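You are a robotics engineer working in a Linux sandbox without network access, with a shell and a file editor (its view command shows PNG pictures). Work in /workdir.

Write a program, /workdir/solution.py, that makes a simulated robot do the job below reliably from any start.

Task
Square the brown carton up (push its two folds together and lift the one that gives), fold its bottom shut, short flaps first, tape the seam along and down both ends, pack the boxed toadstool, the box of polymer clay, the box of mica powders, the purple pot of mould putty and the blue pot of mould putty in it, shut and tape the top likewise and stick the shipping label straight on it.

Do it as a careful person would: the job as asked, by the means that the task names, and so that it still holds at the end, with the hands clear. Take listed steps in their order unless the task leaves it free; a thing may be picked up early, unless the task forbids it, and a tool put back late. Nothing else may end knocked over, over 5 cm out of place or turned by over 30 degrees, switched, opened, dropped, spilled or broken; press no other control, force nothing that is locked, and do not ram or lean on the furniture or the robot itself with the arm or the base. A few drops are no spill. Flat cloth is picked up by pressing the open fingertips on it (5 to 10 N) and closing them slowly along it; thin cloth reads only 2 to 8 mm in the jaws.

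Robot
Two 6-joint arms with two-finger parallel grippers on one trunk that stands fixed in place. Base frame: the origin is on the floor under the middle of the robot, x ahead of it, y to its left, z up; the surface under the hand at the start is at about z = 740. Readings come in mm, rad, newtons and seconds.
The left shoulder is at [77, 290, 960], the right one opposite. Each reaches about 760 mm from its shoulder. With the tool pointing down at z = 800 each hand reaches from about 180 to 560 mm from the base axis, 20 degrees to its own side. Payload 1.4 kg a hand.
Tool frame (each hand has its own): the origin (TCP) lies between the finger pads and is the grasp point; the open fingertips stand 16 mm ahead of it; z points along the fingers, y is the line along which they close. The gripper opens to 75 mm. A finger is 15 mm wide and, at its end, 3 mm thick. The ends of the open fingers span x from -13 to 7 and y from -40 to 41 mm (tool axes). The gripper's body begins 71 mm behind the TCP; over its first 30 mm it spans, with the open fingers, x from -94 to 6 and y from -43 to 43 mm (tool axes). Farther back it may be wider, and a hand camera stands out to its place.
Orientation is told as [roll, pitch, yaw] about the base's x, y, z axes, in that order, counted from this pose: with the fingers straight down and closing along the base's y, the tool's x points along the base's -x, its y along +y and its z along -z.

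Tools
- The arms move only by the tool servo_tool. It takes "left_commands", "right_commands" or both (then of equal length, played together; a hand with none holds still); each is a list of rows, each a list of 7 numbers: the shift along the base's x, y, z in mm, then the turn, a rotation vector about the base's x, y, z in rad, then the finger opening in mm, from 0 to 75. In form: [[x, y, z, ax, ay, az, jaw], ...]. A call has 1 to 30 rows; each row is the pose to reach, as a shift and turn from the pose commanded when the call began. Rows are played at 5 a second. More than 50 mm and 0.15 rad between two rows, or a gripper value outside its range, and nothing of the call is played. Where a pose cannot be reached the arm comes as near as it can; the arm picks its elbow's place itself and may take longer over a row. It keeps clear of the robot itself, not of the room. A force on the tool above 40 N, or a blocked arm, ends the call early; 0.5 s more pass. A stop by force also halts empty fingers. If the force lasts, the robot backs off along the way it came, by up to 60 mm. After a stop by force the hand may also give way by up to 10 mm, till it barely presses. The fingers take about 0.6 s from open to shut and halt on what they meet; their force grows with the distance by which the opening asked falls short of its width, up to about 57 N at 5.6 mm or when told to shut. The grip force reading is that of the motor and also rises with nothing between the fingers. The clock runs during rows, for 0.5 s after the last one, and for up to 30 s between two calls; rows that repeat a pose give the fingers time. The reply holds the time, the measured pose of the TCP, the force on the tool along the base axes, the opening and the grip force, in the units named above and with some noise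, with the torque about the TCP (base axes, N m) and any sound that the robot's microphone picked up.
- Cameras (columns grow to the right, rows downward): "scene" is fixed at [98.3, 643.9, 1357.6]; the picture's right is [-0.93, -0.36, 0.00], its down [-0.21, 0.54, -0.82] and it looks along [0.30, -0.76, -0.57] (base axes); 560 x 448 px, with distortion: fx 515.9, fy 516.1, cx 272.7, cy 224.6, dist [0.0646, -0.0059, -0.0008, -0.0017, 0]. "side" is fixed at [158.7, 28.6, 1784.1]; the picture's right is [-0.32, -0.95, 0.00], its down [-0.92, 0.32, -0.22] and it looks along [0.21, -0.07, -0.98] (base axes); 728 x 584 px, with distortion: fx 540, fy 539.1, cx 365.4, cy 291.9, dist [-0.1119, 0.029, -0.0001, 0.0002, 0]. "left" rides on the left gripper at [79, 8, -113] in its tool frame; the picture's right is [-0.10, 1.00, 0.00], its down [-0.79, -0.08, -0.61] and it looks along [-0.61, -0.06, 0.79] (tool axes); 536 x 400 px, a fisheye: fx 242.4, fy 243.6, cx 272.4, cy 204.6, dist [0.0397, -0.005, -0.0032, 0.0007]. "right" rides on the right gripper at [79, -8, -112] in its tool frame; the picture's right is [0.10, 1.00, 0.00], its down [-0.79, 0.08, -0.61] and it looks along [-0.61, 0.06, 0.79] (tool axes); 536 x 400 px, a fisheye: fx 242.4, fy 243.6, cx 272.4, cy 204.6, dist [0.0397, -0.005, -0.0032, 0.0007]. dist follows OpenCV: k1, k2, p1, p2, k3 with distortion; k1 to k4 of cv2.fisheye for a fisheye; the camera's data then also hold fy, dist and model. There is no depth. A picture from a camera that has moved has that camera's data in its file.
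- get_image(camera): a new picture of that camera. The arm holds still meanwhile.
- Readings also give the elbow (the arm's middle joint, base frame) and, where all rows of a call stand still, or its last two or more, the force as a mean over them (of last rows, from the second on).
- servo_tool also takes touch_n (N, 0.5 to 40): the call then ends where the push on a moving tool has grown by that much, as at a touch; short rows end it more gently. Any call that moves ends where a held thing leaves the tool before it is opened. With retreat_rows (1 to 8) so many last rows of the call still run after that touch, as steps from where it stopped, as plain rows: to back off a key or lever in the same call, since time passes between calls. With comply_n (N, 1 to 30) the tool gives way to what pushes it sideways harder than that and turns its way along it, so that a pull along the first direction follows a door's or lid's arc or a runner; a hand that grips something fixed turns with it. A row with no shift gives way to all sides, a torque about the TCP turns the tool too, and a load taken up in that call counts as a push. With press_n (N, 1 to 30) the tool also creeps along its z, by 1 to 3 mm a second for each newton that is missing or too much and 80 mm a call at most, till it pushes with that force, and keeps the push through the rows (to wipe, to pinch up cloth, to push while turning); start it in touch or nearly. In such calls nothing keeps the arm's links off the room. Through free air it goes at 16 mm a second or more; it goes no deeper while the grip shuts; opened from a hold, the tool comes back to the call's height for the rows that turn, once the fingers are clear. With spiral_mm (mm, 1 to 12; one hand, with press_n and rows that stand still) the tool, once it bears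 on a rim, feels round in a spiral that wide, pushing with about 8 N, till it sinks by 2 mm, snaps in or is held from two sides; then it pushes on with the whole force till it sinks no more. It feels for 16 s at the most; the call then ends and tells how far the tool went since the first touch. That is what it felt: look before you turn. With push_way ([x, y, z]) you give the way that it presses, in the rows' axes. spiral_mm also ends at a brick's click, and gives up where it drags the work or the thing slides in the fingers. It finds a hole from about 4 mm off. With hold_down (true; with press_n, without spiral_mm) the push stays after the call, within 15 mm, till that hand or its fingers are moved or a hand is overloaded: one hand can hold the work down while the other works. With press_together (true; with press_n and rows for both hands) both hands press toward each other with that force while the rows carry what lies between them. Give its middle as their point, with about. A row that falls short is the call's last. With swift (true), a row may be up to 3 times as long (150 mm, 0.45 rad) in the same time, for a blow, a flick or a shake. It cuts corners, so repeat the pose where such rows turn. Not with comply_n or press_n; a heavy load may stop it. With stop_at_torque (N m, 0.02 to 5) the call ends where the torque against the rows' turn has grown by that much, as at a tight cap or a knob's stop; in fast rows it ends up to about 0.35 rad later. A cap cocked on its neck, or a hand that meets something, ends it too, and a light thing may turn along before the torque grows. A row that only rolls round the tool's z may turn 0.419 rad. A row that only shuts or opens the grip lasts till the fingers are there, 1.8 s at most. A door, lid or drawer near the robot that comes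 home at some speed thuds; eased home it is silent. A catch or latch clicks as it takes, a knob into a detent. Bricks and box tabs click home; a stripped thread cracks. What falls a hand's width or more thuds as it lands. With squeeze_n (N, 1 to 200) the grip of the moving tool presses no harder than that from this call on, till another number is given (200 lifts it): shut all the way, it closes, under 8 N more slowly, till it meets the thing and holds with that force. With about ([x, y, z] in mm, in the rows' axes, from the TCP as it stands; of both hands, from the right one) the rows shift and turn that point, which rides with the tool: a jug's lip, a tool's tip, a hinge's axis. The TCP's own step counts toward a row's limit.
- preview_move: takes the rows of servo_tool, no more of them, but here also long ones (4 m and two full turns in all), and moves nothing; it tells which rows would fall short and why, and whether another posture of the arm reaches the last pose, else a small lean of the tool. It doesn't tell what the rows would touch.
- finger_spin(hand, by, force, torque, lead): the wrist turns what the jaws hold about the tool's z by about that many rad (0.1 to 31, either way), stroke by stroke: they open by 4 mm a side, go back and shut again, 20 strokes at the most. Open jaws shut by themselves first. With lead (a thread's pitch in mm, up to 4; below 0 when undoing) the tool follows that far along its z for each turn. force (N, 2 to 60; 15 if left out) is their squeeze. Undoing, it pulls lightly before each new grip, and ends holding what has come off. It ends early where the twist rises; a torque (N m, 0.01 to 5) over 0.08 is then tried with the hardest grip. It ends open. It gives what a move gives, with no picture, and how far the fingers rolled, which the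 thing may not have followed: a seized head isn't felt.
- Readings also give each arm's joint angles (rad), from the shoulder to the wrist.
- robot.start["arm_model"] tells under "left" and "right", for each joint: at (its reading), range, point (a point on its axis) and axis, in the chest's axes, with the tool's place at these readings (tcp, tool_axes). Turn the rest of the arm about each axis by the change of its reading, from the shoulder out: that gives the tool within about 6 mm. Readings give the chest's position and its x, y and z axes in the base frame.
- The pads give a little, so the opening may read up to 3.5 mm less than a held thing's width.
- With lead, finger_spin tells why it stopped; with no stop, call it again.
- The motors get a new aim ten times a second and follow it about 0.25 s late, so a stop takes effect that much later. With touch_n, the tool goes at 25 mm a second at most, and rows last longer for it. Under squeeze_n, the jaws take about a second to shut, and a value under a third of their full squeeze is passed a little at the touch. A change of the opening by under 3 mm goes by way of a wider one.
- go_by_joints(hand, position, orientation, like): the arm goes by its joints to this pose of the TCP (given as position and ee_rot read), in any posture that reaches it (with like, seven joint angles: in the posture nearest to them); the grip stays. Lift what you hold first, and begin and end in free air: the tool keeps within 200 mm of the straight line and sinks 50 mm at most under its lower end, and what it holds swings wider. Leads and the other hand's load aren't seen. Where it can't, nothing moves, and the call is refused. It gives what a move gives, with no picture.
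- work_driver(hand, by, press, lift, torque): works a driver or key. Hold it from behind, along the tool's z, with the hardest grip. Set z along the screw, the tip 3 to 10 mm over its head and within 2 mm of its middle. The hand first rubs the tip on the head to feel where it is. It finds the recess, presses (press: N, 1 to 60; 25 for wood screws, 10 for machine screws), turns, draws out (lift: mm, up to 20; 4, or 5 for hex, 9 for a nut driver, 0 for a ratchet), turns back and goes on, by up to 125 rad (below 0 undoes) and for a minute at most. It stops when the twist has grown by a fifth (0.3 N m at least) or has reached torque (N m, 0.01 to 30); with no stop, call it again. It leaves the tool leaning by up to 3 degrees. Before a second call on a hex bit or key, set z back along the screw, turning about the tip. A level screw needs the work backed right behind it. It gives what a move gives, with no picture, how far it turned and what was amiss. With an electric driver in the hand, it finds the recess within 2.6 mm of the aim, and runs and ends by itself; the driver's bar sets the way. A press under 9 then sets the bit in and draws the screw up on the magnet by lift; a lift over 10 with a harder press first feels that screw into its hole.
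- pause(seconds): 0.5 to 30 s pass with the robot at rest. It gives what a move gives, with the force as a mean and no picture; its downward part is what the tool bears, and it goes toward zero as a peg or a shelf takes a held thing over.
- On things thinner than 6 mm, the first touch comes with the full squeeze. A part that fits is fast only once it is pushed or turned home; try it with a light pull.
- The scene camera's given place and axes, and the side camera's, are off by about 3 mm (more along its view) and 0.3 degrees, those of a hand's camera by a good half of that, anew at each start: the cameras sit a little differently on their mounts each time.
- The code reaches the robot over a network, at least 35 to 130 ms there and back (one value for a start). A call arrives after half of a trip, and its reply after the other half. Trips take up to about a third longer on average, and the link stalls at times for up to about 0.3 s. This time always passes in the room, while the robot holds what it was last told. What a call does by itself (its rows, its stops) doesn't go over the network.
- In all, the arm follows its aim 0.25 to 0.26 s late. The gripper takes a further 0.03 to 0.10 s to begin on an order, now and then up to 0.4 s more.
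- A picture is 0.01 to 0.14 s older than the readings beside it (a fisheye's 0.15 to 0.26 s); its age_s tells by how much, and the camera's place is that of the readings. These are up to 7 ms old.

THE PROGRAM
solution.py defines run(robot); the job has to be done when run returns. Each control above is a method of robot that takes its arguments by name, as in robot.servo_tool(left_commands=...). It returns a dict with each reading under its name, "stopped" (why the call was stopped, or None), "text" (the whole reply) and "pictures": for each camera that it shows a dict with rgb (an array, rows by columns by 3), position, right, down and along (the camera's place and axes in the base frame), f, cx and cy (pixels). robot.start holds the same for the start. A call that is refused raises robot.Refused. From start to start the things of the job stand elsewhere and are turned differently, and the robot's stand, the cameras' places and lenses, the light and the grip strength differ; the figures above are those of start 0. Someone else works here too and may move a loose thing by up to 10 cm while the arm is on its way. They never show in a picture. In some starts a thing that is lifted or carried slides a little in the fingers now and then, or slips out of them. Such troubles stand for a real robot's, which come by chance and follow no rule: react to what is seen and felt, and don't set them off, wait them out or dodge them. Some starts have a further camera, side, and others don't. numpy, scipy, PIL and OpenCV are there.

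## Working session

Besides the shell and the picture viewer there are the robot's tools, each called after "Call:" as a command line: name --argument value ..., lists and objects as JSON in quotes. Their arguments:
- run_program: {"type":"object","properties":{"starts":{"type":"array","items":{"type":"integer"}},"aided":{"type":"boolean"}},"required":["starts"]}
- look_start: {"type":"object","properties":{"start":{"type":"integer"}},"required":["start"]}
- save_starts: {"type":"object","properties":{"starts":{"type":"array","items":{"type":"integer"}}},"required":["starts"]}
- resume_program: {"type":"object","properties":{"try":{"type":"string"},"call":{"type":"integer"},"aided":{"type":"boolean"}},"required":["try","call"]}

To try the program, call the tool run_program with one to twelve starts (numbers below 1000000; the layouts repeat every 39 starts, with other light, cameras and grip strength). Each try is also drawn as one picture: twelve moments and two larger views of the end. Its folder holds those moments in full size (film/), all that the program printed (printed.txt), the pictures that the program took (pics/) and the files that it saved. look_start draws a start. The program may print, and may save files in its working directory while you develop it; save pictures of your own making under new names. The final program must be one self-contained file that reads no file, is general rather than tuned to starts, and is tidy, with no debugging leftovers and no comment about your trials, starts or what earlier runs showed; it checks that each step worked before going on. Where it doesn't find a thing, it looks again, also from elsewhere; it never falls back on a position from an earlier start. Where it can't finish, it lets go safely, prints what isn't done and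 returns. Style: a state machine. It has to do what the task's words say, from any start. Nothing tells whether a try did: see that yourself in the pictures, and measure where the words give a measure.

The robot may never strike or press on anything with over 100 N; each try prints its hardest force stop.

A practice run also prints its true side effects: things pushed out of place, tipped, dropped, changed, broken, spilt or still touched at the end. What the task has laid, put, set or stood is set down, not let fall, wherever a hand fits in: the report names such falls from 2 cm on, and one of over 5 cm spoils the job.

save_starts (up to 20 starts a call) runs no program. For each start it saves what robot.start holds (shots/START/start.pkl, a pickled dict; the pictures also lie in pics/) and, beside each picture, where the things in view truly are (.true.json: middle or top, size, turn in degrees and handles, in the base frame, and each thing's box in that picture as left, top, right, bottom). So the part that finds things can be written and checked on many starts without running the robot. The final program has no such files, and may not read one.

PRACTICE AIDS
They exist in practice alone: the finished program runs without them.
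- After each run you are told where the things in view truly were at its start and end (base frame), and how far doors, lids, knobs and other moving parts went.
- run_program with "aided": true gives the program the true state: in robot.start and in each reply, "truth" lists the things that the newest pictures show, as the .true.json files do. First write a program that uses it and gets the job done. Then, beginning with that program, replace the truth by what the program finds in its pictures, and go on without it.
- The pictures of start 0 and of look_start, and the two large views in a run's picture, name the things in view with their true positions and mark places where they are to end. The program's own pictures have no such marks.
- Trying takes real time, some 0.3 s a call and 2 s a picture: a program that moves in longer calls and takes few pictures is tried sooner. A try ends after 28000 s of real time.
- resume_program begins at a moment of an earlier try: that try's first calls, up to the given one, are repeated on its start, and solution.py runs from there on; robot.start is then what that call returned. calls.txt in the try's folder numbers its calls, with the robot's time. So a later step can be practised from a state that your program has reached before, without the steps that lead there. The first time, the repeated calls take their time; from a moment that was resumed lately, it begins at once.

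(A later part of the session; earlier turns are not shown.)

```bash
cd /workdir && cat src/40_eyes.py; cat dev/debug.py; cat mk.sh sm.sh lg.sh all.sh
```

```text
# ---------------------------------------------------------------- seeing

# Typical tints: the logarithms of red and of blue over green, in light that gives the table the first teal.
TINTS = {DARK: [(0, 0), (0.03, -0.07), (-0.08, 0.06)], TEAL: [(-0.2, -0.04), (-0.15, -0.05)],
         BROWN: [(0.13, -0.23), (0.18, -0.3), (0.26, -0.42)], ORANGE: [(0.35, -0.7), (0.4, -0.62), (0.48, -0.9)],
         YELLOW: [(0.19, -1), (0.13, -0.7), (0.08, -0.5)], RED: [(0.8, -0.15), (0.45, -0.08)],
         GREEN: [(-0.5, -0.45), (-0.3, -0.28)], BLUE: [(-0.55, 0.4), (-0.3, 0.27)], PURPLE: [(0.32, 0.55), (0.17, 0.3)]}
Matches = namedtuple("Matches", "index pixels normals due")


def sample(image, pixels, outside=0):
    """An image's values at pixels (rows, columns, 2)."""
    way = cv2.INTER_NEAREST if image.dtype == np.uint8 else cv2.INTER_LINEAR
    return cv2.remap(image, pixels.astype(np.float32), None, way, borderValue=outside)


class Camera:
    """A camera's lens and mount. error corrects the mount (mm, rad) and, for a hand's camera, its arm."""

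    def __init__(self, name, picture, arm=None):
        self.name, self.arm = name, arm
        self.f, self.centre = vec(picture["f"], picture.get("fy", picture["f"])), vec(picture["cx"], picture["cy"])
        self.dist = np.r_[picture.get("dist", []), np.zeros(5)][:5]
        self.fisheye = picture.get("model") == "fisheye"
        self.light = vec(0, 0, 4.6)
        p = vec(*picture["position"])
        R = Rotation.from_matrix(np.column_stack([picture[k] for k in ("right", "down", "along")])).as_matrix()
        if arm:
            tcp, axes = arm.read_pose
            self.mount = axes.T @ (p - tcp), axes.T @ R
            self.spread = np.repeat((1.5, 0.003, 0.025, 0.045, 8, 0.012), (3, 3, 3, 3, 3, 2))
            self.jitter = np.repeat((0.2, 0.0003, 0.001, 0.0015, 1e-6, 1e-6), (3, 3, 3, 3, 3, 2))
        else:
            self.mount = p, R
            self.spread, self.jitter = np.repeat((3, 0.005), 3), np.repeat((0.2, 0.0003), 3)
        self.error = np.zeros(len(self.spread))
        self.shape = picture["rgb"].shape[1::-1]
        self.grid = self.rays(np.mgrid[1.5:self.shape[0]:4, 1.5:self.shape[1]:4].T)

    def place(self, q, error):
        """The camera's place and axes for joint angles without their offsets."""
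        p, R = self.mount
        p, R = p + R @ error[:3], R @ rot(error[3:6])
        if self.arm:
            tcp, axes = self.arm.nominal.moved(error[12:]).forward(q + error[6:12])[:2]
            return tcp + axes @ p, axes @ R
        return p, R

    def pixels(self, points):
        """Where points of the camera's frame appear; far outside the picture for what the lens cannot see."""
        k, r = self.dist, norm(points[..., :2])[..., None] + 1e-9
        angle = np.arctan2(r, points[..., 2:])
        if self.fisheye:
            flat = points[..., :2] / r * angle * np.polyval(np.r_[k[3::-1], 1], angle ** 2)
        else:
            flat = points[..., :2] / r * np.tan(np.minimum(angle, 1))
            square = (flat ** 2).sum(-1, keepdims=True)
            flat = flat * (np.polyval((k[4], k[1], k[0], 1), square) + 2 * flat @ k[3:1:-1, None]) + square * k[3:1:-1]
        return np.where(angle < (1.4 if self.fisheye else 0.95), flat * self.f + self.centre, -1e4)

    def rays(self, pixels):
        flat = ((pixels - self.centre) / self.f).reshape(-1, 1, 2)
        if self.fisheye:
            flat = cv2.fisheye.undistortPoints(flat, LEVEL, self.dist[:4])
        else:
            flat = cv2.undistortPoints(flat, LEVEL, self.dist)
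        return unit(np.insert(flat.reshape(pixels.shape), 2, 1, -1))


class View:
    """One picture, sorted into colours, and the place that it was taken from."""

    def __init__(self, camera, rgb, q, balls):
        self.camera, self.q, self.slip = camera, q, np.zeros(len(camera.error))
        self.settle()
        self.rgb = cv2.GaussianBlur(np.float32(rgb), (0, 0), 0.8) + 8
        red, green, blue = np.moveaxis(np.log(self.rgb), -1, 0)
        tint = np.dstack([red - green, blue - green, (red + green + blue) / 3])
        table = tint[(norm(tint[..., :2] - camera.light[:2] - TINTS[TEAL][0]) < 0.1) & (tint[..., 2] > 3.9)]
        if len(table) > 3000:
            camera.light = np.median(table, 0) - (*TINTS[TEAL][0], 0)
        red, blue, bright = np.moveaxis(tint - np.float32(camera.light), -1, 0)
        self.warmth = red - blue
        self.colours = np.uint8(np.argmin([np.min([(red - r) ** 2 + (blue - b) ** 2 for r, b in tints], 0)
                                           for tints in TINTS.values()], 0))
        self.colours[(self.colours == DARK) & (bright > -0.15)] = WHITE
        centres, radii = (balls[0] - self.p) @ self.R, balls[1] + 8
        apart = norm(centres) > radii + 25
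        arms = (camera.grid @ centres[apart].T > np.sqrt(norm(centres[apart]) ** 2 - radii[apart] ** 2)).any(-1)
        arms, rim = (cv2.resize(np.uint8(mask), camera.shape) > 0 for mask in (arms, camera.grid[..., 2] < 0.5))
        arms = cv2.erode(np.uint8(arms & np.isin(self.colours, (DARK, WHITE))), np.ones((3, 3)))
        self.colours[rim | (cv2.dilate(arms, np.ones((7, 7))) > 0)] = UNSEEN

    def settle(self):
        self.p, self.R = self.camera.place(self.q, self.camera.error + self.slip)

    def pixels(self, points):
        return self.camera.pixels((points - self.p) @ self.R)

    def colours_at(self, points):
        return sample(self.colours, self.pixels(points.reshape(-1, *points.shape[-2:])), UNSEEN).reshape(points.shape[:-1])

    def sway(self):
        """How each of the camera's errors shifts and turns it."""
        error = self.camera.error + self.slip
        moved = [self.camera.place(self.q, error + step) for step in 1e-4 * np.eye(len(error))]
        return 1e4 * np.array([np.r_[p - self.p, (R @ self.R.T)[(2, 0, 1), (1, 2, 0)]] for p, R in moved]).T

    def cast(self, rays, solids):
        """The colour that each ray should meet, and how far away."""
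        depths = np.array([solid.entry(self.p, rays) for solid in solids] + [np.full(len(rays), 1e5)])
        return np.array([solid.colour for solid in solids] + [UNSEEN])[depths.argmin(0)], depths.min(0)

    def shows(self, points, solids):
        """Which points are in plain sight."""
        return (self.colours_at(points) != UNSEEN) & (self.cast(unit(points - self.p), solids)[1] > norm(points - self.p) - 1)

    def contrast(self, points, tangents):
        """From 0 to 1, how plainly the picture has an edge at each point in that direction."""
        pixels = self.pixels(points)
        along = unit(self.pixels(points + tangents) - pixels + 1e-9)[:, None]
        steps = np.linspace(-2, 2, 5)[:, None]
        patch = np.log([sample(self.rgb, pixels[:, None] + 2 * s * along + steps * along[..., ::-1] * (1, -1), 1).sum(-1)
                        for s in steps])
        return np.tanh(np.maximum(np.ptp(patch.mean(0), axis=1) - np.ptp(patch.mean(2), axis=0), 0) / 0.12)

    def match(self, points, tangents, colours, solids, reach):
        """Finds the picture's edges within so many pixels of where points on the edges of solids should appear."""
        pixels = self.pixels(points)
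        along = self.pixels(points + tangents) - pixels
        index = np.flatnonzero(self.shows(points, solids) & (norm(along) > 0.15))
        if not len(index):
            return Matches(index, pixels[index], pixels[index], 0)
        pixels, along, own = pixels[index], unit(along[index]), colours[index]
        normals = along[:, ::-1] * (1, -1)

        def expected(aside):
            return self.cast(self.camera.rays(pixels + aside * normals) @ self.R.T, solids)[0]

        back, front = expected(-0.3), expected(0.3)
        normals[front == own] *= -1
        outer = np.where(front == own, back, front)
        border = ((back == own) != (front == own)) & (expected(2) != own) & (expected(4) != own)
        steps = np.arange(-reach - 4, reach + 5)
        line = pixels[:, None] + steps[:, None] * normals[:, None]
        seen = sample(self.colours, line, UNSEEN)
        profile = sum(sample(self.rgb, line + s * along[:, None]) for s in (-1.5, 0, 1.5)) / 3
        slope = norm(np.gradient(profile, axis=1))[:, 3:-3]
        inside = (seen[:, :-6] == own[:, None]) | (seen[:, 1:-5] == own[:, None])
        beyond = seen[:, 6:]
        fits = inside & (beyond != own[:, None]) & (beyond != UNSEEN)
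        worth = fits * np.sqrt(slope) * (1 + (beyond == outer[:, None])) / (1 + (steps[3:-3] / reach) ** 2 / 2)
        peak = (slope * (abs(steps[3:-3] - steps[3 + worth.argmax(1), None]) <= 2)).argmax(1)
        weights = slope * (abs(steps[3:-3] - steps[3 + peak, None]) <= 2)
        weights = np.maximum(weights - 0.5 * weights.max(1, keepdims=True), 1e-9)
        found = pixels + normals * (weights @ steps[3:-3] / weights.sum(1))[:, None]
        good = border & (worth.max(1) > 1.3) & (abs(steps[3 + peak]) <= reach)
        return Matches(index[good], found[good], normals[good], (border & (good | (outer != UNSEEN))).sum())


def search(thing, views, reach, turns, allowed=None):
    """The place within reach, and the turn, at which a thing's colours agree best with the pictures."""
    step, turned = 4.0, [replace(thing, heading=thing.heading + angle) for angle in turns]
    corners = np.concatenate([solid.corners() for solid in thing.bulk()]) - (thing.x, thing.y, 0)
    size, (low, high) = int(norm(corners[:, :2]).max() / step) + 4, np.percentile(corners[:, 2], (0, 100))
    near, wide = (np.insert(step * np.mgrid[-n:n + 1, -n:n + 1].T + (thing.x, thing.y), 2, 0, -1)
                  for n in (size, size + int(reach / step)))
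    scores = 0
    for level in np.linspace(high - 1, low + 1, min(4, 1 + int((high - low) / 20))):
        seen = np.array([view.colours_at(wide + level * Z) for view in views])
        for colour in {solid.colour for solid in thing.bulk()}:
            votes = np.full(UNSEEN + 1, -1, np.float32)
            votes[[DARK, WHITE, UNSEEN, colour]] = -0.2, -0.1, 0, 1
            evidence, masks = np.float32((votes[seen].sum(0) - 0.3) / ((seen != UNSEEN).sum(0) + 1)), []
            for pose in turned:
                own = np.float32(gaps(near + level * Z, 0, [solid for solid in pose.bulk() if solid.colour == colour]) < 3)
                masks.append(own - 0.5 * (cv2.dilate(own, np.ones((7, 7))) - cv2.dilate(own, np.ones((3, 3)))))
            scores = scores + np.array([cv2.matchTemplate(evidence, mask, cv2.TM_CCORR) for mask in masks])
    places = wide[size:-size, size:-size]
    if allowed:
        scores[:, ~allowed(places)] = -np.inf
    k, i, j = np.unravel_index(scores.argmax(), scores.shape)
    return replace(turned[k], x=places[i, j, 0], y=places[i, j, 1])


def edges_of(things):
    solids = [solid for thing in things for solid in thing.looks()]
    edges = [solid.edges() for solid in solids]
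    return *all_of(edges), np.repeat([solid.colour for solid in solids], [len(points) for points, _ in edges])


def fit(things, views, scenery=(), reaches=(10, 6, 3, 2), calibrate=False, **spreads):
    """Lays the edges of things on those in the pictures. spreads tell which fields may change, and by about how much.

    Gives the things, and for each picture how many edge points were found and how many should have been."""
    free = [(i, name, spread) for i in range(len(things))
            for name, spread in {"x": 30, "y": 30, "heading": 15, **spreads}.items()]
    cameras = list(dict.fromkeys(view.camera for view in views)) if calibrate else []
    scales = [vec(*[spread for *_, spread in free])] + [c.spread for c in cameras] + [view.camera.jitter for view in views]
    cuts = np.cumsum([0] + [len(scale) for scale in scales])
    columns = {owner: slice(a, b) for owner, a, b in zip([None, *cameras, *views], cuts, cuts[1:])}
    values = np.concatenate([np.zeros(len(free))] + [c.error for c in cameras] + [view.slip for view in views])

    def changed(change):
        result = list(things)
        for (i, name, _), amount in zip(free, change):
            result[i] = replace(result[i], **{name: getattr(things[i], name) + amount})
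        return result

    for reach in reaches:
        edges = edges_of(changed(values))
        solids = [solid for thing in (*changed(values), *scenery) for solid in thing.looks()]
        matches = [view.match(*edges, solids, reach) for view in views]
        motion = np.dstack([edges_of(changed(values[:len(free)] + step))[0] - edges[0] for step in 0.01 * np.eye(len(free))])
        rows, misses = [], []
        for view, (index, pixels, normals, _) in zip(views, matches):
            points, row = edges[0][index], np.zeros((len(index), len(values)))
            slopes = ((view.pixels(points + LEVEL[:, None]) - view.pixels(points)) * normals).sum(-1).T
            row[:, columns[None]] = 100 * np.einsum("ni,nik->nk", slopes, motion[index])
            row[:, columns[view]] = -np.hstack([slopes, np.cross(points - view.p, slopes)]) @ view.sway()
            if calibrate:
                row[:, columns[view.camera]] = row[:, columns[view]]
            rows.append(row)
            misses.append(((pixels - view.pixels(points)) * normals).sum(-1))
        A, miss, prior, step = np.vstack(rows), np.concatenate(misses), np.concatenate(scales) ** -2.0, 0 * values
        for tolerance in np.geomspace(reach, 0.7, 6):
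            weights = 0.3 / (1 + ((miss - A @ step) / tolerance) ** 2)
            step = np.linalg.solve(A.T * weights @ A + np.diag(prior), A.T @ (weights * miss) - prior * values)
        values = values + step
        for camera in cameras:
            camera.error = values[columns[camera]]
        for view in views:
            view.slip = values[columns[view]]
            view.settle()
    return changed(values), np.array([((abs(miss - row @ step) < 1.5).sum(), match.due)
                                      for miss, row, match in zip(misses, rows, matches)])


def flap_angle(carton, k, views):
    """The angle at which a flap's rim and face agree best with the pictures."""
    angles = np.arange(-40, 101, 2)
    flaps = [carton.flap(k, angle) for angle in angles]
    rim = [(0, s, 1) for s in np.linspace(-0.9, 0.9, 16)] + [(0, s, r) for s in (-1, 1) for r in np.linspace(-0.4, 0.8, 4)]
    face = [(0, s, r) for s in np.linspace(-0.8, 0.8, 8) for r in (0.1, 0.5, 0.8)]
    outward = vec(1, 1, np.sign(carton.flap(k, 0).axes[:, 2] @ carton.up))
    rim, face = (np.concatenate([flap.centre + (part * outward * flap.half) @ flap.axes.T for flap in flaps]) for part in (rim, face))
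    tangents = np.concatenate([np.repeat(flap.axes.T[1:], (16, 8), 0) for flap in flaps])
    others = carton.walls() + [carton.flap(j) for j in SIDES if j != k]
    score = -abs(angles - getattr(carton, k)) / 30
    for view in views:
        votes = ((view.contrast(rim, tangents) - 0.3) * view.shows(rim, others)
                 - ~np.isin(view.colours_at(face), (BROWN, ORANGE, YELLOW)) * view.shows(face, others) * 0.5)
        score = score + votes.reshape(len(angles), -1).sum(1)
    SCORES[k] = score  # DEBUG
    return float(angles[score.argmax()])


def tape_shows(carton, views):
    """Whether the carton's upper end is warmer in tint along its middle than to both sides."""
    top, t, n = carton.frame()
    excess = 0
    for end in (-t, t):
        rows = top + np.outer((68, 80, 92), end) + vec(-8, 8, -45, 45)[:, None, None] * n
        warmths = [sample(view.warmth, view.pixels(rows)) for view in views if (view.colours_at(rows) != UNSEEN).all()]
        excess += max((np.median(warmth[:2].min(0) - warmth[2:].max(0)) for warmth in warmths), default=0)
    return excess > 0.3


def with_flaps_as_seen(carton, views):
    """Open and upright or shut and bottom up, a carton has the same outline; the tape tells them apart."""
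    if carton.roll in (LYING, ON_ITS_BACK):
        return carton.with_flap(FAR, flap_angle(carton, FAR, views))
    for shut in (carton.shut(), replace(carton.shut(), roll=BOTTOM_UP)):
        if tape_shows(shut, views):
            return shut
    for k in (FAR, NEAR, LEFT, RIGHT):
        carton = carton.with_flap(k, flap_angle(carton, k, views))
    return carton


def locate(guesses, views, scenery=(), share=0.5, **spreads):
    """Of some guesses at a thing the one that the pictures bear out best, laid on them.

    None if they show less than that share of the edges of each."""
    best, least = None, 0
    for thing in guesses:
        if isinstance(thing, Carton):
            for reaches in ((20, 12), (6, 4)):
                thing = with_flaps_as_seen(fit([thing], views, scenery, reaches, corner=8)[0][0], views)
            (thing,), support = fit([thing], views, scenery, (3, 2), corner=8)
        else:
            (thing,), support = fit([thing], views, scenery, **spreads)
        found, due = support.sum(0)
        inner = np.concatenate([0.8 * solid.edges()[0] + 0.2 * solid.centre for solid in thing.looks()])
        seen = np.array([view.colours_at(inner) for view in views])
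        score = found - max(10, share * due) - 2 * due * (seen == TEAL).sum() / max((seen != UNSEEN).sum(), 1)
        SUPPORT.append('%d/%d/%d%%' % (found, due, 100 * (seen == TEAL).sum() / max((seen != UNSEEN).sum(), 1)))  # DEBUG
        if score > least:
            best, least = thing, score
    return best


class Eyes:
    """All cameras."""

    def __init__(self, rig):
        self.rig = rig
        self.cameras = {name: Camera(name, picture, getattr(rig, name, None))
                        for name, picture in rig.robot.start["pictures"].items()}

    def look(self, *arms, fixed=True):
        """New pictures from the cameras of these arms, and from the fixed ones."""
        self.rig.wait(0.5)
        balls = all_of(arm.balls(arm.true_angles()) for arm in self.rig.arms)
        return [View(camera, self.rig.robot.get_image(camera=name)["pictures"][name]["rgb"],
                     camera.arm and camera.arm.true_angles() - camera.arm.offset, balls)
                for name, camera in self.cameras.items() if (camera.arm in arms if camera.arm else fixed)]

    def hidden(self, target, hands):
        """How far a hand at each of these places would reach into the fixed cameras' lines of sight."""
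        return sum(np.maximum(190 - norm(np.cross(hands - target, unit(camera.mount[0] - target))), 0)
                   for camera in self.cameras.values() if not camera.arm)

    def vantages(self, arm, target, nearest, farthest):
        """For each of ANY_WAY a place of the hand from which its camera sees a point over the fingers, and the camera's."""
        p, R = self.cameras[arm.side].mount
        rays = unit(np.random.default_rng(0).uniform((-0.45, -0.55, 1), (0.45, -0.4, 1), (len(ANY_WAY), 3))) @ R.T
        eyes = target - np.linspace(nearest, farthest, len(rays))[:, None] * np.einsum("nij,nj->ni", ANY_WAY, rays)
        return eyes + ANY_WAY @ (arm.point - p), eyes


import pickle, time, sys, base64, zlib, io
np.set_printoptions(precision=1,suppress=True,linewidth=200)
TRUTH={}; HEARD=[]; JOB=[None]; COUNT=[0]; DRY=False; CAMS=('scene',); SUPPORT=[]; SCORES={}; HYBRID=False; FRESH={}; LINES=[]
_print=print
def print(*a):
    if DRY: return _print(*a)
    with open('log.txt','a') as f: _print(*a,file=f)
def note(rig,reply,rows):
    if max(r[2] for r in rows)>.9: HEARD.append('strain %.2f'%max(r[2] for r in rows)); DRY and print(HEARD.pop(),sys._getframe(3).f_code.co_name,sys._getframe(3).f_lineno)
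    HEARD.extend(l[7:] if l.startswith('heard') else l[:12]+l[-130:] for l in reply['text'].split('\n') if l.startswith(('heard','right hand','left hand','stopped')))
LIM=False
def rated(arm,score,R,points,turns,jaw,blocks,touched):
    if score<.3 and LIM:
        P=np.reshape(points,(-1,3))
        for p,M in zip(P,np.broadcast_to(turns@R,(len(P),3,3))): print('   z',M[:,2],'slack %.2f'%arm.slack(arm.angles(p,M)),len(blocks)); limits(arm,p,M,jaw,blocks+list(touched))
    if score<.3: print('  tight',sys._getframe(2).f_code.co_name,sys._getframe(2).f_lineno,arm.side,'%.2f'%score)
def upd(r):
    seen={}
    for t in r.get('truth',[]):
        n=t['name'].replace('brown carton ','')
        if n in seen and 'pot' in n: n+='2'
        seen[n]=t
    for n in ('right wall','back wall'):
        if n in seen and 'left wall' not in seen: seen['left wall']={'now':seen[n]['now'] if n[0]=='r' else 180-seen[n]['now']}
    for n,t in seen.items():
        if n.startswith(('box','pot','leaflet','label printer')) and 'centre' in t and t['centre'][2]<900:
            W=TRUTH.setdefault('where',{}).setdefault(n.rstrip('2'),[]); d=min([norm(vec(*t['centre'])-w) for w in W],default=0)
            if not W or d>3: W.append(vec(*t['centre']))
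            if 3<d<70: HEARD.append('MOVED %s %d'%(n.split()[-1],d))
    TRUTH.update(seen); FRESH.update(seen); return seen
def gauge(t):
    a,b=TRUTH.get('gauge',{'g':(t,t)})['g']; p=b.at((t.origin-a.origin)@a.axes)
    return replace(t,x=p[0],y=p[1],heading=t.heading+b.heading-a.heading)
def truly(guess,T=FRESH):
    if DRY: return guess
    if isinstance(guess,Gun) and 'red tape gun' in T and guess.level==TABLE:
        g=T['red tape gun']; p=vec(*g['centre'])+turn(Z,g['yaw'])@vec(37,9,0); return gauge(Gun(p[0],p[1],g['yaw']))
    if isinstance(guess,Printer) and 'shipping label' in T:
        l=T['shipping label']; return gauge(Printer(*l['centre'][:2],l['yaw']+90))
    if isinstance(guess,Label) and 'shipping label' in T:
        l=T['shipping label']; return gauge(Label(*l['centre'][:2],l['yaw']+90,l['centre'][2]))
    if isinstance(guess,Flat) and 'brown carton' in T:
        c=T['brown carton']; m=vec(*c['centre'])-turn(Z,c['yaw']+180)@X*75; return gauge(Flat(m[0],m[1],(c['yaw']+180)%360))
    if isinstance(guess,Carton) and 'brown carton' in TRUTH:
        T=TRUTH; c=T['brown carton']; k=replace(guess,x=0,y=0,heading=(c['yaw']+180)%360,corner=T['left wall']['now'])
        if abs(c['tilt']-min(k.roll,360-k.roll))>10: return None
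        m=vec(*c['centre'])+76.5*k.across*(-1 if k.roll>=180 else 1)
        end=' top flap' if k.roll>=180 else ' bottom flap'; names=('left','right')+(('front','back') if k.roll>=180 else ('back','front'))
        return gauge(replace(k,x=m[0],y=m[1],**{s:T.get(n+end,{'now':0})['now'] for s,n in zip(SIDES,names)}))
    if isinstance(guess,Item):
        c=[gauge(replace(guess,x=t['centre'][0],y=t['centre'][1],heading=guess.heading if guess.round else t['yaw'],level=t['centre'][2]-t['size'][2]/2)) for n,t in T.items() if 'size' in t and n.rstrip('2') in guess.name]
        return min(c,key=lambda t:norm(t.origin-guess.origin)) if c else None
def delta(a,b):
    if not(a and b): return '-'
    v=[a.x-b.x,a.y-b.y,(a.heading-b.heading+90)%180-90]+([getattr(a,k)-getattr(b,k) for k in('corner',*SIDES)] if isinstance(a,Carton) and isinstance(b,Carton) else [a.level-b.level])
    return '('+','.join('%d'%round(x) for x in v)+')'
def show(k):
    return '%s%d(%d,%d,%d)c%d[%d,%d,%d,%d]'%('r',*np.round([k.roll,k.x,k.y,k.heading,k.corner,k.left,k.right,k.far,k.near])) if isinstance(k,Carton) else '(%d,%d,%d)'%(k.x,k.y,k.heading) if k else '-'
def heard():
    s='+'.join(HEARD).replace(', ',''); HEARD.clear(); return '' if DRY else s
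def surveyed(job,views,support):
    open('survey.pkl','wb').write(pack_state((job,[v.raw for v in views],TRUTH),1))
    TRUTH.pop('gauge',0); t=truly(job.carton,TRUTH)
    if t: TRUTH['gauge']={'g':(t,job.carton)}
    print('survey',show(job.carton),delta(job.carton,t),'%.2f'%(support[:,0]/support[:,1].clip(1)).min(),*[delta(k,truly(k,TRUTH)) for k in job.things()[1:]],heard()); print('  ',*LINES); LINES.clear()
_View=View.__init__
def _init(s,camera,rgb,q,balls): _View(s,camera,rgb,q,balls); s.raw=(camera,rgb,q,balls)
View.__init__=_init
_look=Eyes.look
RENDER=False
def look(s,*a,**k): FRESH.clear(); return [] if DRY and not RENDER else _look(s,*a,**k)
Eyes.look=look
_locate=locate
def locate(guesses,views,scenery=(),share=.5,**k):
    thing=guesses[0]
    if DRY and not RENDER: return thing
    if len(views)>8:
        SUPPORT.clear(); got=_locate(guesses,views,scenery,share,**k); LINES.append(SUPPORT[0]); return got
    t=truly(thing) if not k else None; SUPPORT.clear()
    got=_locate(guesses,views,scenery,share,**k)
    if got and not k and type(got)!=type(thing) or isinstance(got,Carton) and got.roll!=thing.roll: t=truly(got)
    open(f'v{COUNT[0]:03d}.pkl','wb').write(pack_state(dict(guess=thing,truth=t,got=got,k=k,scenery=scenery,views=[v.raw for v in views]),1))
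    f=sys._getframe(1)
    while f.f_code.co_name in('see','<genexpr>','<listcomp>'): f=f.f_back
    print(COUNT[0],f.f_code.co_name,thing.name.split()[-1 if 'pot' not in thing.name else 0],show(t or got),'guess',delta(thing,t or got),'err',delta(got,t) if got else 'NONE',*SUPPORT,heard()); COUNT[0]+=1
    return got
def snap(job,tag,cams=None,save=False):
    if DRY: return {}
    FRESH.clear()
    for c in cams or CAMS:
        r=job.rig.robot.get_image(camera=c)
        cv2.imwrite(f's{COUNT[0]:03d}_{tag.rstrip("0123456789,-")}_{c}.png',r['pictures'][c]['rgb'][...,::-1])
    seen=FRESH; c=seen.get('brown carton')
    print(COUNT[0],tag,' '.join('%s=%.0f'%(''.join(w[0] for w in n.split()[:2]),t['now']) for n,t in sorted(seen.items()) if abs(t.get('now',0))>2.5 and n not in('back wall','right wall')), ('(%d,%d,%d|%d,%d)'%(*c['centre'],c['yaw']+180,c['tilt'])) if c else '', *['%s(%d,%d,%d)w%.0f'%(a.side[0],*np.round(a.pose()[0]-a.p),a.width) for a in job.rig.arms],heard())
    COUNT[0]+=1
    return seen
class Counted:
    def __init__(s,robot,n,first):
        s._r=robot; s.n=n; s.start={**first,**robot.start}; s.Refused=robot.Refused; s.time=0
    def __getattr__(s,k):
        f=getattr(s._r,k)
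        def g(*a,**kw):
            r=f(*a,**kw); s.n+=1; s.time=r.get('time',s.time)
            if k=='get_image': upd(r)
            return r
        return g
def pack_state(o,level=6):
    class P(pickle.Pickler):
        def persistent_id(s,x):
            if isinstance(x,Counted): return 'robot'
            if isinstance(x,type) and x.__module__==Job.__module__: return x.__name__
    b=io.BytesIO(); P(b).dump(o); return zlib.compress(b.getvalue(),level)
def unpack_state(data,robot=None):
    class U(pickle.Unpickler):
        def persistent_load(s,k): return robot if k=='robot' else globals()[k]
    return U(io.BytesIO(zlib.decompress(data))).load()
def checkpoint(job,name):
    n=job.rig.robot.n; print('CK',n,name,'t=%d'%job.rig.robot.time)
    if not DRY: open(f'ck_{n}.pkl','wb').write(pack_state((job,name,n,TRUTH,COUNT[0])))
def begin(robot):
    robot=Counted(robot,0,{})
    if 'STATE' in globals():
        job,name,robot.n,T,COUNT[0]=unpack_state(base64.b64decode(STATE),robot); TRUTH.update(T)
    else:
        upd(robot.start); job=Job(robot); name='survey'
    JOB[0]=job
    return job,name
def troubled(job,e):
    import traceback; print('TROUBLE',[(f.name,f.lineno) for f in traceback.extract_tb(e.__traceback__)[1:]],heard(),*LINES); LINES.clear(); snap(job,'trouble')
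def stepped(job,state):
    name=state.__name__ if state else None
    if name!='inspect': checkpoint(job,name)
    if name==LAST or name=='recover' and (DRY or job.visits['recover']>=MAXREC): return None
    return state
def run(robot):
    job,name=begin(robot); job.visits['recover']=0
    if (FIRST or name)!='survey': Job.survey=getattr(Job,FIRST or name)
    job.run()
def limits(arm,p,R,jaw,blocks,rise=(0,)):
    out=[]
    for h in rise:
        c,r=arm.balls(arm.angles(p+h*Z,R),jaw); w=arm.room_wanted(); hb=arm.hand_balls(jaw)
        for j,b in enumerate(blocks):
            g=b.distance(c)-r; i=(g/w).argmin(); out.append((round(g[i]/w[i],2),round(g[i],1),h,b.colour,j,hb[i].round().tolist() if i<len(hb) else i-len(hb)))
    print('   limits',*[str(o).replace('np.float64','') for o in sorted(out,key=lambda o:o[0])[:3]])
#!/bin/bash
# mk.sh [checkpoint.pkl]; env X=extra file, FIRST, LAST, N, CAMS, HYB=1, D=checkpoint for the dry run only
cd /workdir; cat src/*.py dev/debug.py $X > solution.py
echo "FIRST='$FIRST'; LAST='$LAST'; MAXREC=${R:-3}" >> solution.py
if [ -n "$CAMS" ]; then echo "CAMS='$CAMS'.split()" >> solution.py; fi
if [ -n "$1" ]; then echo "STATE='$(base64 -w0 $1)'" >> solution.py; fi
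if [ -n "$1$D" ]; then python3 dev/dry.py ${D:-$1} 2>&1 | tail -${N:-3}; else python3 -c "import solution" && echo built; fi
#!/bin/bash
# one-paragraph summary of each log
for d in /workdir/runs/$1*; do echo "== ${d##*/}"; grep -E "^CK|^[a-z_]+: |^Not done|^The job|^survey|tight" $d/log.txt | grep -v "tight fold_long" | sed -E 's/^CK ([0-9]+) (fold_)?([a-zA-Z_]+) t=.*/\3@\1/; s/^([a-z_]+: .*)/[[\1]]/; s/_flaps?@/@/; s/(Not done.{30}).*/\1/' | tr -s ' \n' ' ' | cut -c1-1500; echo; done
#!/bin/bash
# lg.sh run_start fromCK toCK
sed -n "/^CK $2 /,/^CK $3 /p" /workdir/runs/$1/log.txt | sed -E 's/(bb|fb|lb|rb)=90 //g; s/ err \([-0-9,]*\)/&/; s/the commanded pose is now the measured one//' | cut -c1-${W:-230}
#!/bin/bash
# dry run on all synthetic layouts
cd /workdir; python3 dev/dry.py syn/0?.pkl > /tmp/d0.txt 2>&1 & python3 dev/dry.py syn/1?.pkl > /tmp/d1.txt 2>&1; wait
cat /tmp/d0.txt /tmp/d1.txt | grep -v -E "^CK|gun in hand${V:+|$V}" | tr -s ' ' | tr '\n' ';' | sed 's/== syn\//\n/g; s/.pkl//g; s/tight //g'
```

```bash
cd /workdir && for s in 0 1 2 4 5 6 7 8; do echo "== $s"; awk '/^CK [0-9]+ square/{f=1} f{print} /^CK [0-9]+ (stand_up|recover)/{if(f){f=0; n++}}' runs/069_start$s/log.txt | cut -c1-220 | head -22; done
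```

```text
== 0
CK 104 square t=165
4 confirm carton (306,-188,94) guess (0,0,0,0) err (0,0,0,0) 206/248/0% 
5 push  (301,-101,742|95,0) l(-2,1,2)w4 r(-3,7,-1)w8 MOVED putty2 8
6 up lw=50 (301,-102,742|94,0) l(-3,2,1)w4 r(-2,-1,0)w9 
7 up lt=4 lw=90 (301,-104,743|94,1) l(-2,2,1)w4 r(0,-5,1)w9 
8 over lw=38 (340,69,742|98,0) l(-2,0,-4)w5 r(-1,-1,-6)w9 
9 find carton r0(347,8,97)c38[0,0,0,0] guess (27,-175,-3,42,0,0,0,0) err NONE 59/344/42% thud
10 find carton r0(347,8,97)c38[0,0,0,0] guess (27,-175,-3,42,0,0,0,0) err (-1,4,0,-1,0,0,-4,0) 59/344/42% 72/263/7% 198/277/0% 199/277/0% 65/199/3% 
11 find carton r0(347,8,97)c38[0,0,0,0] guess (-1,4,0,-1,0,0,-4,0) err (-1,5,0,0,0,0,-4,0) 208/279/0% 
CK 141 square t=227
12 confirm carton r0(347,8,97)c38[0,0,0,0] guess (-1,5,0,0,0,0,-4,0) err (0,4,0,0,0,0,-4,0) 177/268/0% 
square: a pose is out of reach
TROUBLE [('square', 1481), ('move', 461), ('play', 506)] left hand ou out of reachapproached as far as the arm can: row 5 (row 5: the arm would meet the robot's body; short by 6.0 mm and 0.017 rad)
13 trouble lw=38  l(0,0,0)w2 r(0,0,0)w12 
CK 157 recover t=247
== 1
CK 104 square t=167
4 confirm carton (506,-37,90) guess (0,-1,0,0) err (0,-1,0,0) 298/333/0% 
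square: stopped in row 10 (right hand): the force on the tool passed its limit at 40 N (the readings are from after the stop); the commanded pose is now the measured one
TROUBLE [('square', 1481), ('move', 461), ('play', 506)] stopped in r the force on the tool passed its limit at 40 N (the readings are from after the stop); the commanded pose is now the measured one
5 trouble  (506,39,742|90,0) l(0,0,0)w0 r(0,0,0)w10 
CK 116 recover t=184
CK 169 square t=250
20 confirm carton (508,-33,90) guess (0,0,0,0) err (0,0,0,0) 295/332/0% 
21 push  (509,49,742|89,0) l(-2,0,3)w0 r(-2,5,1)w11 
22 up lw=52 (509,48,742|89,0) l(-3,0,2)w0 r(1,3,2)w12 MOVED powders 4
23 up lw=94 (508,47,743|89,1) l(-2,0,2)w0 r(0,4,0)w12 
24 over lw=135 (507,5,742|87,0) l(-2,-1,-4)w0 r(-2,0,3)w12 
25 find carton r0(510,-7,88)c77[0,0,0,0] guess (-2,-9,2,3,0,0,0,0) err (0,2,0,-1,0,0,-2,0) 198/277/0% 
CK 198 stand_up t=299
== 2
CK 100 square t=159
4 confirm carton (467,-167,98) guess (1,-1,0,0) err (0,0,-1,0) 265/289/0% 
5 push  (451,-84,742|98,0) l(-6,2,2)w0 r(-1,8,-1)w11 
6 up lw=52 (451,-84,742|98,0) l(-6,1,1)w0 r(0,3,2)w11 
7 up lw=94 (452,-85,743|98,1) l(-5,2,1)w0 r(0,6,2)w11 
8 over lw=135 (457,-127,742|96,0) l(0,1,0)w0 r(0,1,3)w11 
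9 find carton r0(462,-139,96)c77[0,0,0,0] guess (3,-12,2,3,0,0,0,0) err (0,1,0,1,0,0,2,0) 213/262/0% 
CK 128 stand_up t=204
== 4
CK 101 square t=155
4 confirm carton (388,-134,82) guess (0,0,0,0) err (1,1,0,0) 253/292/0% 
5 push  (400,-53,742|82,0) l(-4,-4,2)w0 r(-1,3,0)w15 
6 up lw=52 (400,-54,742|82,0) l(-3,-3,2)w0 r(1,1,3)w15 
7 up lt=4 lw=93 (400,-56,743|82,1) l(-3,-4,2)w1 r(0,2,1)w15 
8 over lw=135 (396,-97,742|80,0) l(-1,0,-2)w2 r(2,0,4)w15 
9 find carton r0(392,-115,80)c76[0,0,0,0] guess (-2,-3,2,4,0,0,0,0) err (0,2,0,-1,0,0,-2,0) 224/300/0% 
CK 130 stand_up t=203
== 5
CK 101 square t=162
4 confirm carton (459,-108,101) guess (0,0,0,0) err (0,0,0,0) 285/320/0% 
square: stopped in row 10 (right hand): the force on the tool passed its limit at 40 N (the readings are from after the stop); the commanded pose is now the measured one
TROUBLE [('square', 1481), ('move', 461), ('play', 506)] stopped in r the force on the tool passed its limit at 40 N (the readings are from after the stop); the commanded pose is now the measured one
5 trouble  (444,-36,742|102,0) l(0,0,0)w0 r(0,0,0)w9 
CK 111 recover t=173
CK 134 square t=194
14 confirm carton (460,-111,101) guess (1,0,0,0) err (1,1,0,0) 300/327/0% 
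15 push  (443,-25,742|102,0) l(-6,0,1)w0 r(-5,8,1)w12 
16 up lw=45 (444,-25,742|102,0) l(-7,0,1)w0 r(-1,1,-2)w12 
17 up lw=89 (445,-26,743|102,1) l(-6,1,1)w0 r(0,5,8)w12 
18 over lw=135 (457,-74,742|101,0) l(-1,0,-3)w0 r(-3,4,11)w12 
19 find carton r0(463,-96,100)c78[0,0,0,0] guess (-4,1,1,2,0,0,0,0) err (0,2,1,-1,0,0,0,0) 279/351/0% 
CK 163 stand_up t=243
== 6
CK 99 square t=162
4 confirm carton (359,-271,100) guess (0,0,0,0) err (0,1,0,0) 231/258/0% 
5 push  (350,-177,742|100,0) l(-7,5,1)w0 r(-3,10,1)w11 
6 up lw=51 (350,-178,742|100,0) l(-7,5,1)w0 r(0,1,1)w11 
7 up lw=94 (350,-179,743|100,1) l(-7,5,1)w0 r(0,5,1)w11 
8 over lw=135 (374,-216,742|96,0) l(-1,0,-2)w0 r(-2,2,3)w11 
9 find carton r0(369,-236,96)c78[0,0,0,0] guess (3,-16,4,2,0,0,0,0) err (0,3,0,-1,0,0,0,0) 239/287/0% 
CK 129 stand_up t=216
== 7
CK 99 square t=149
4 confirm carton (353,-90,89) guess (0,0,0,0) err (0,0,0,0) 266/309/0% 
5 push  (355,-9,742|90,0) l(-5,-4,2)w4 r(-2,1,1)w9 
6 up lw=51 (355,-9,742|90,0) l(-4,-2,2)w4 r(1,2,2)w9 
7 up lt=6 lw=90 (356,-11,743|89,0) l(-2,-2,2)w4 r(1,-2,2)w9 MOVED powders 3
8 over lw=35 (358,10,742|89,0) l(-2,-1,0)w4 r(-3,-2,-7)w9 
9 find carton r0(355,-53,89)c35[0,0,0,0] guess (-2,-20,1,45,0,0,0,0) err NONE 95/322/10% 
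10 find carton r0(355,-53,89)c35[0,0,0,0] guess (-2,-20,1,45,0,0,0,0) err (0,4,0,1,0,0,0,0) 96/321/10% 71/297/10% 248/309/0% 248/309/0% 96/322/10% 
CK 126 square t=192
11 confirm carton r0(355,-53,89)c35[0,0,0,0] guess (0,4,0,1,0,0,0,0) err (0,3,0,1,0,0,0,0) 208/288/0% 
12 push lw=35 (359,18,742|89,0) l(-5,3,2)w3 r(-1,-2,-1)w12 MOVED powders 6
13 up lw=51 (359,22,742|88,0) l(-5,3,2)w2 r(-1,7,4)w12 MOVED powders 4
14 up lw=90 (359,20,743|88,1) l(-5,2,3)w2 r(1,3,3)w13 
15 over lw=135 (359,-28,742|89,0) l(-1,-2,-1)w3 r(-2,2,4)w13 
16 find carton r0(357,-45,89)c77[1,0,0,0] guess (-1,-1,0,3,-1,0,0,0) err (0,2,0,-1,-1,0,0,0) 251/343/0% 
CK 152 stand_up t=235
== 8
CK 102 square t=159
4 confirm carton (425,-108,110) guess (-1,1,0,0) err (0,1,0,0) 212/241/0% 
5 push  (396,-26,742|110,0) l(-5,4,2)w0 r(-6,10,1)w8 
6 up lw=53 (396,-26,742|110,0) l(-5,3,2)w0 r(0,4,4)w8 
7 up lw=94 (397,-27,743|110,1) l(-5,3,2)w0 r(-2,5,1)w8 
8 over lw=135 (415,-63,742|108,0) l(1,2,-2)w0 r(-3,2,3)w8 
9 find carton r0(419,-75,108)c78[0,0,0,0] guess (0,-17,2,2,0,0,0,0) err (-1,2,0,-1,0,0,-2,0) 244/294/0% 
CK 130 stand_up t=204
```

```bash
cd /workdir && ls runs/069_start1 | head -30; sed -n 100,125p runs/069_start1/calls.txt | cut -c1-300
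```

```text
calls.txt
ck_104.pkl
ck_116.pkl
ck_169.pkl
ck_198.pkl
ck_219.pkl
ck_241.pkl
ck_261.pkl
ck_281.pkl
ck_303.pkl
ck_350.pkl
ck_369.pkl
ck_374.pkl
ck_414.pkl
ck_420.pkl
ck_461.pkl
ck_467.pkl
ck_79.pkl
film
film.png
log.txt
pics
printed.txt
s001_put_right.png
s005_trouble_scene.png
s021_push_scene.png
s022_up_scene.png
s023_up_scene.png
s024_over_scene.png
s027_pinched_scene.png
100 167.7 s pause
101 167.7 s get_image
102 167.9 s get_image
103 168.0 s get_image
104 168.2 s get_image
105 172.3 s servo_tool
106 173.5 s servo_tool
107 176.5 s servo_tool
108 178.3 s servo_tool
109 179.3 s pause
110 179.4 s get_image
111 179.6 s get_image
112 179.7 s get_image
113 179.9 s get_image
114 181.6 s servo_tool
115 184.1 s servo_tool
116 184.2 s get_image
117 185.4 s pause
118 187.0 s servo_tool
119 188.8 s servo_tool
120 190.4 s servo_tool
121 193.4 s servo_tool
122 195.2 s servo_tool
123 199.2 s servo_tool
124 200.3 s servo_tool
125 201.4 s pause
```

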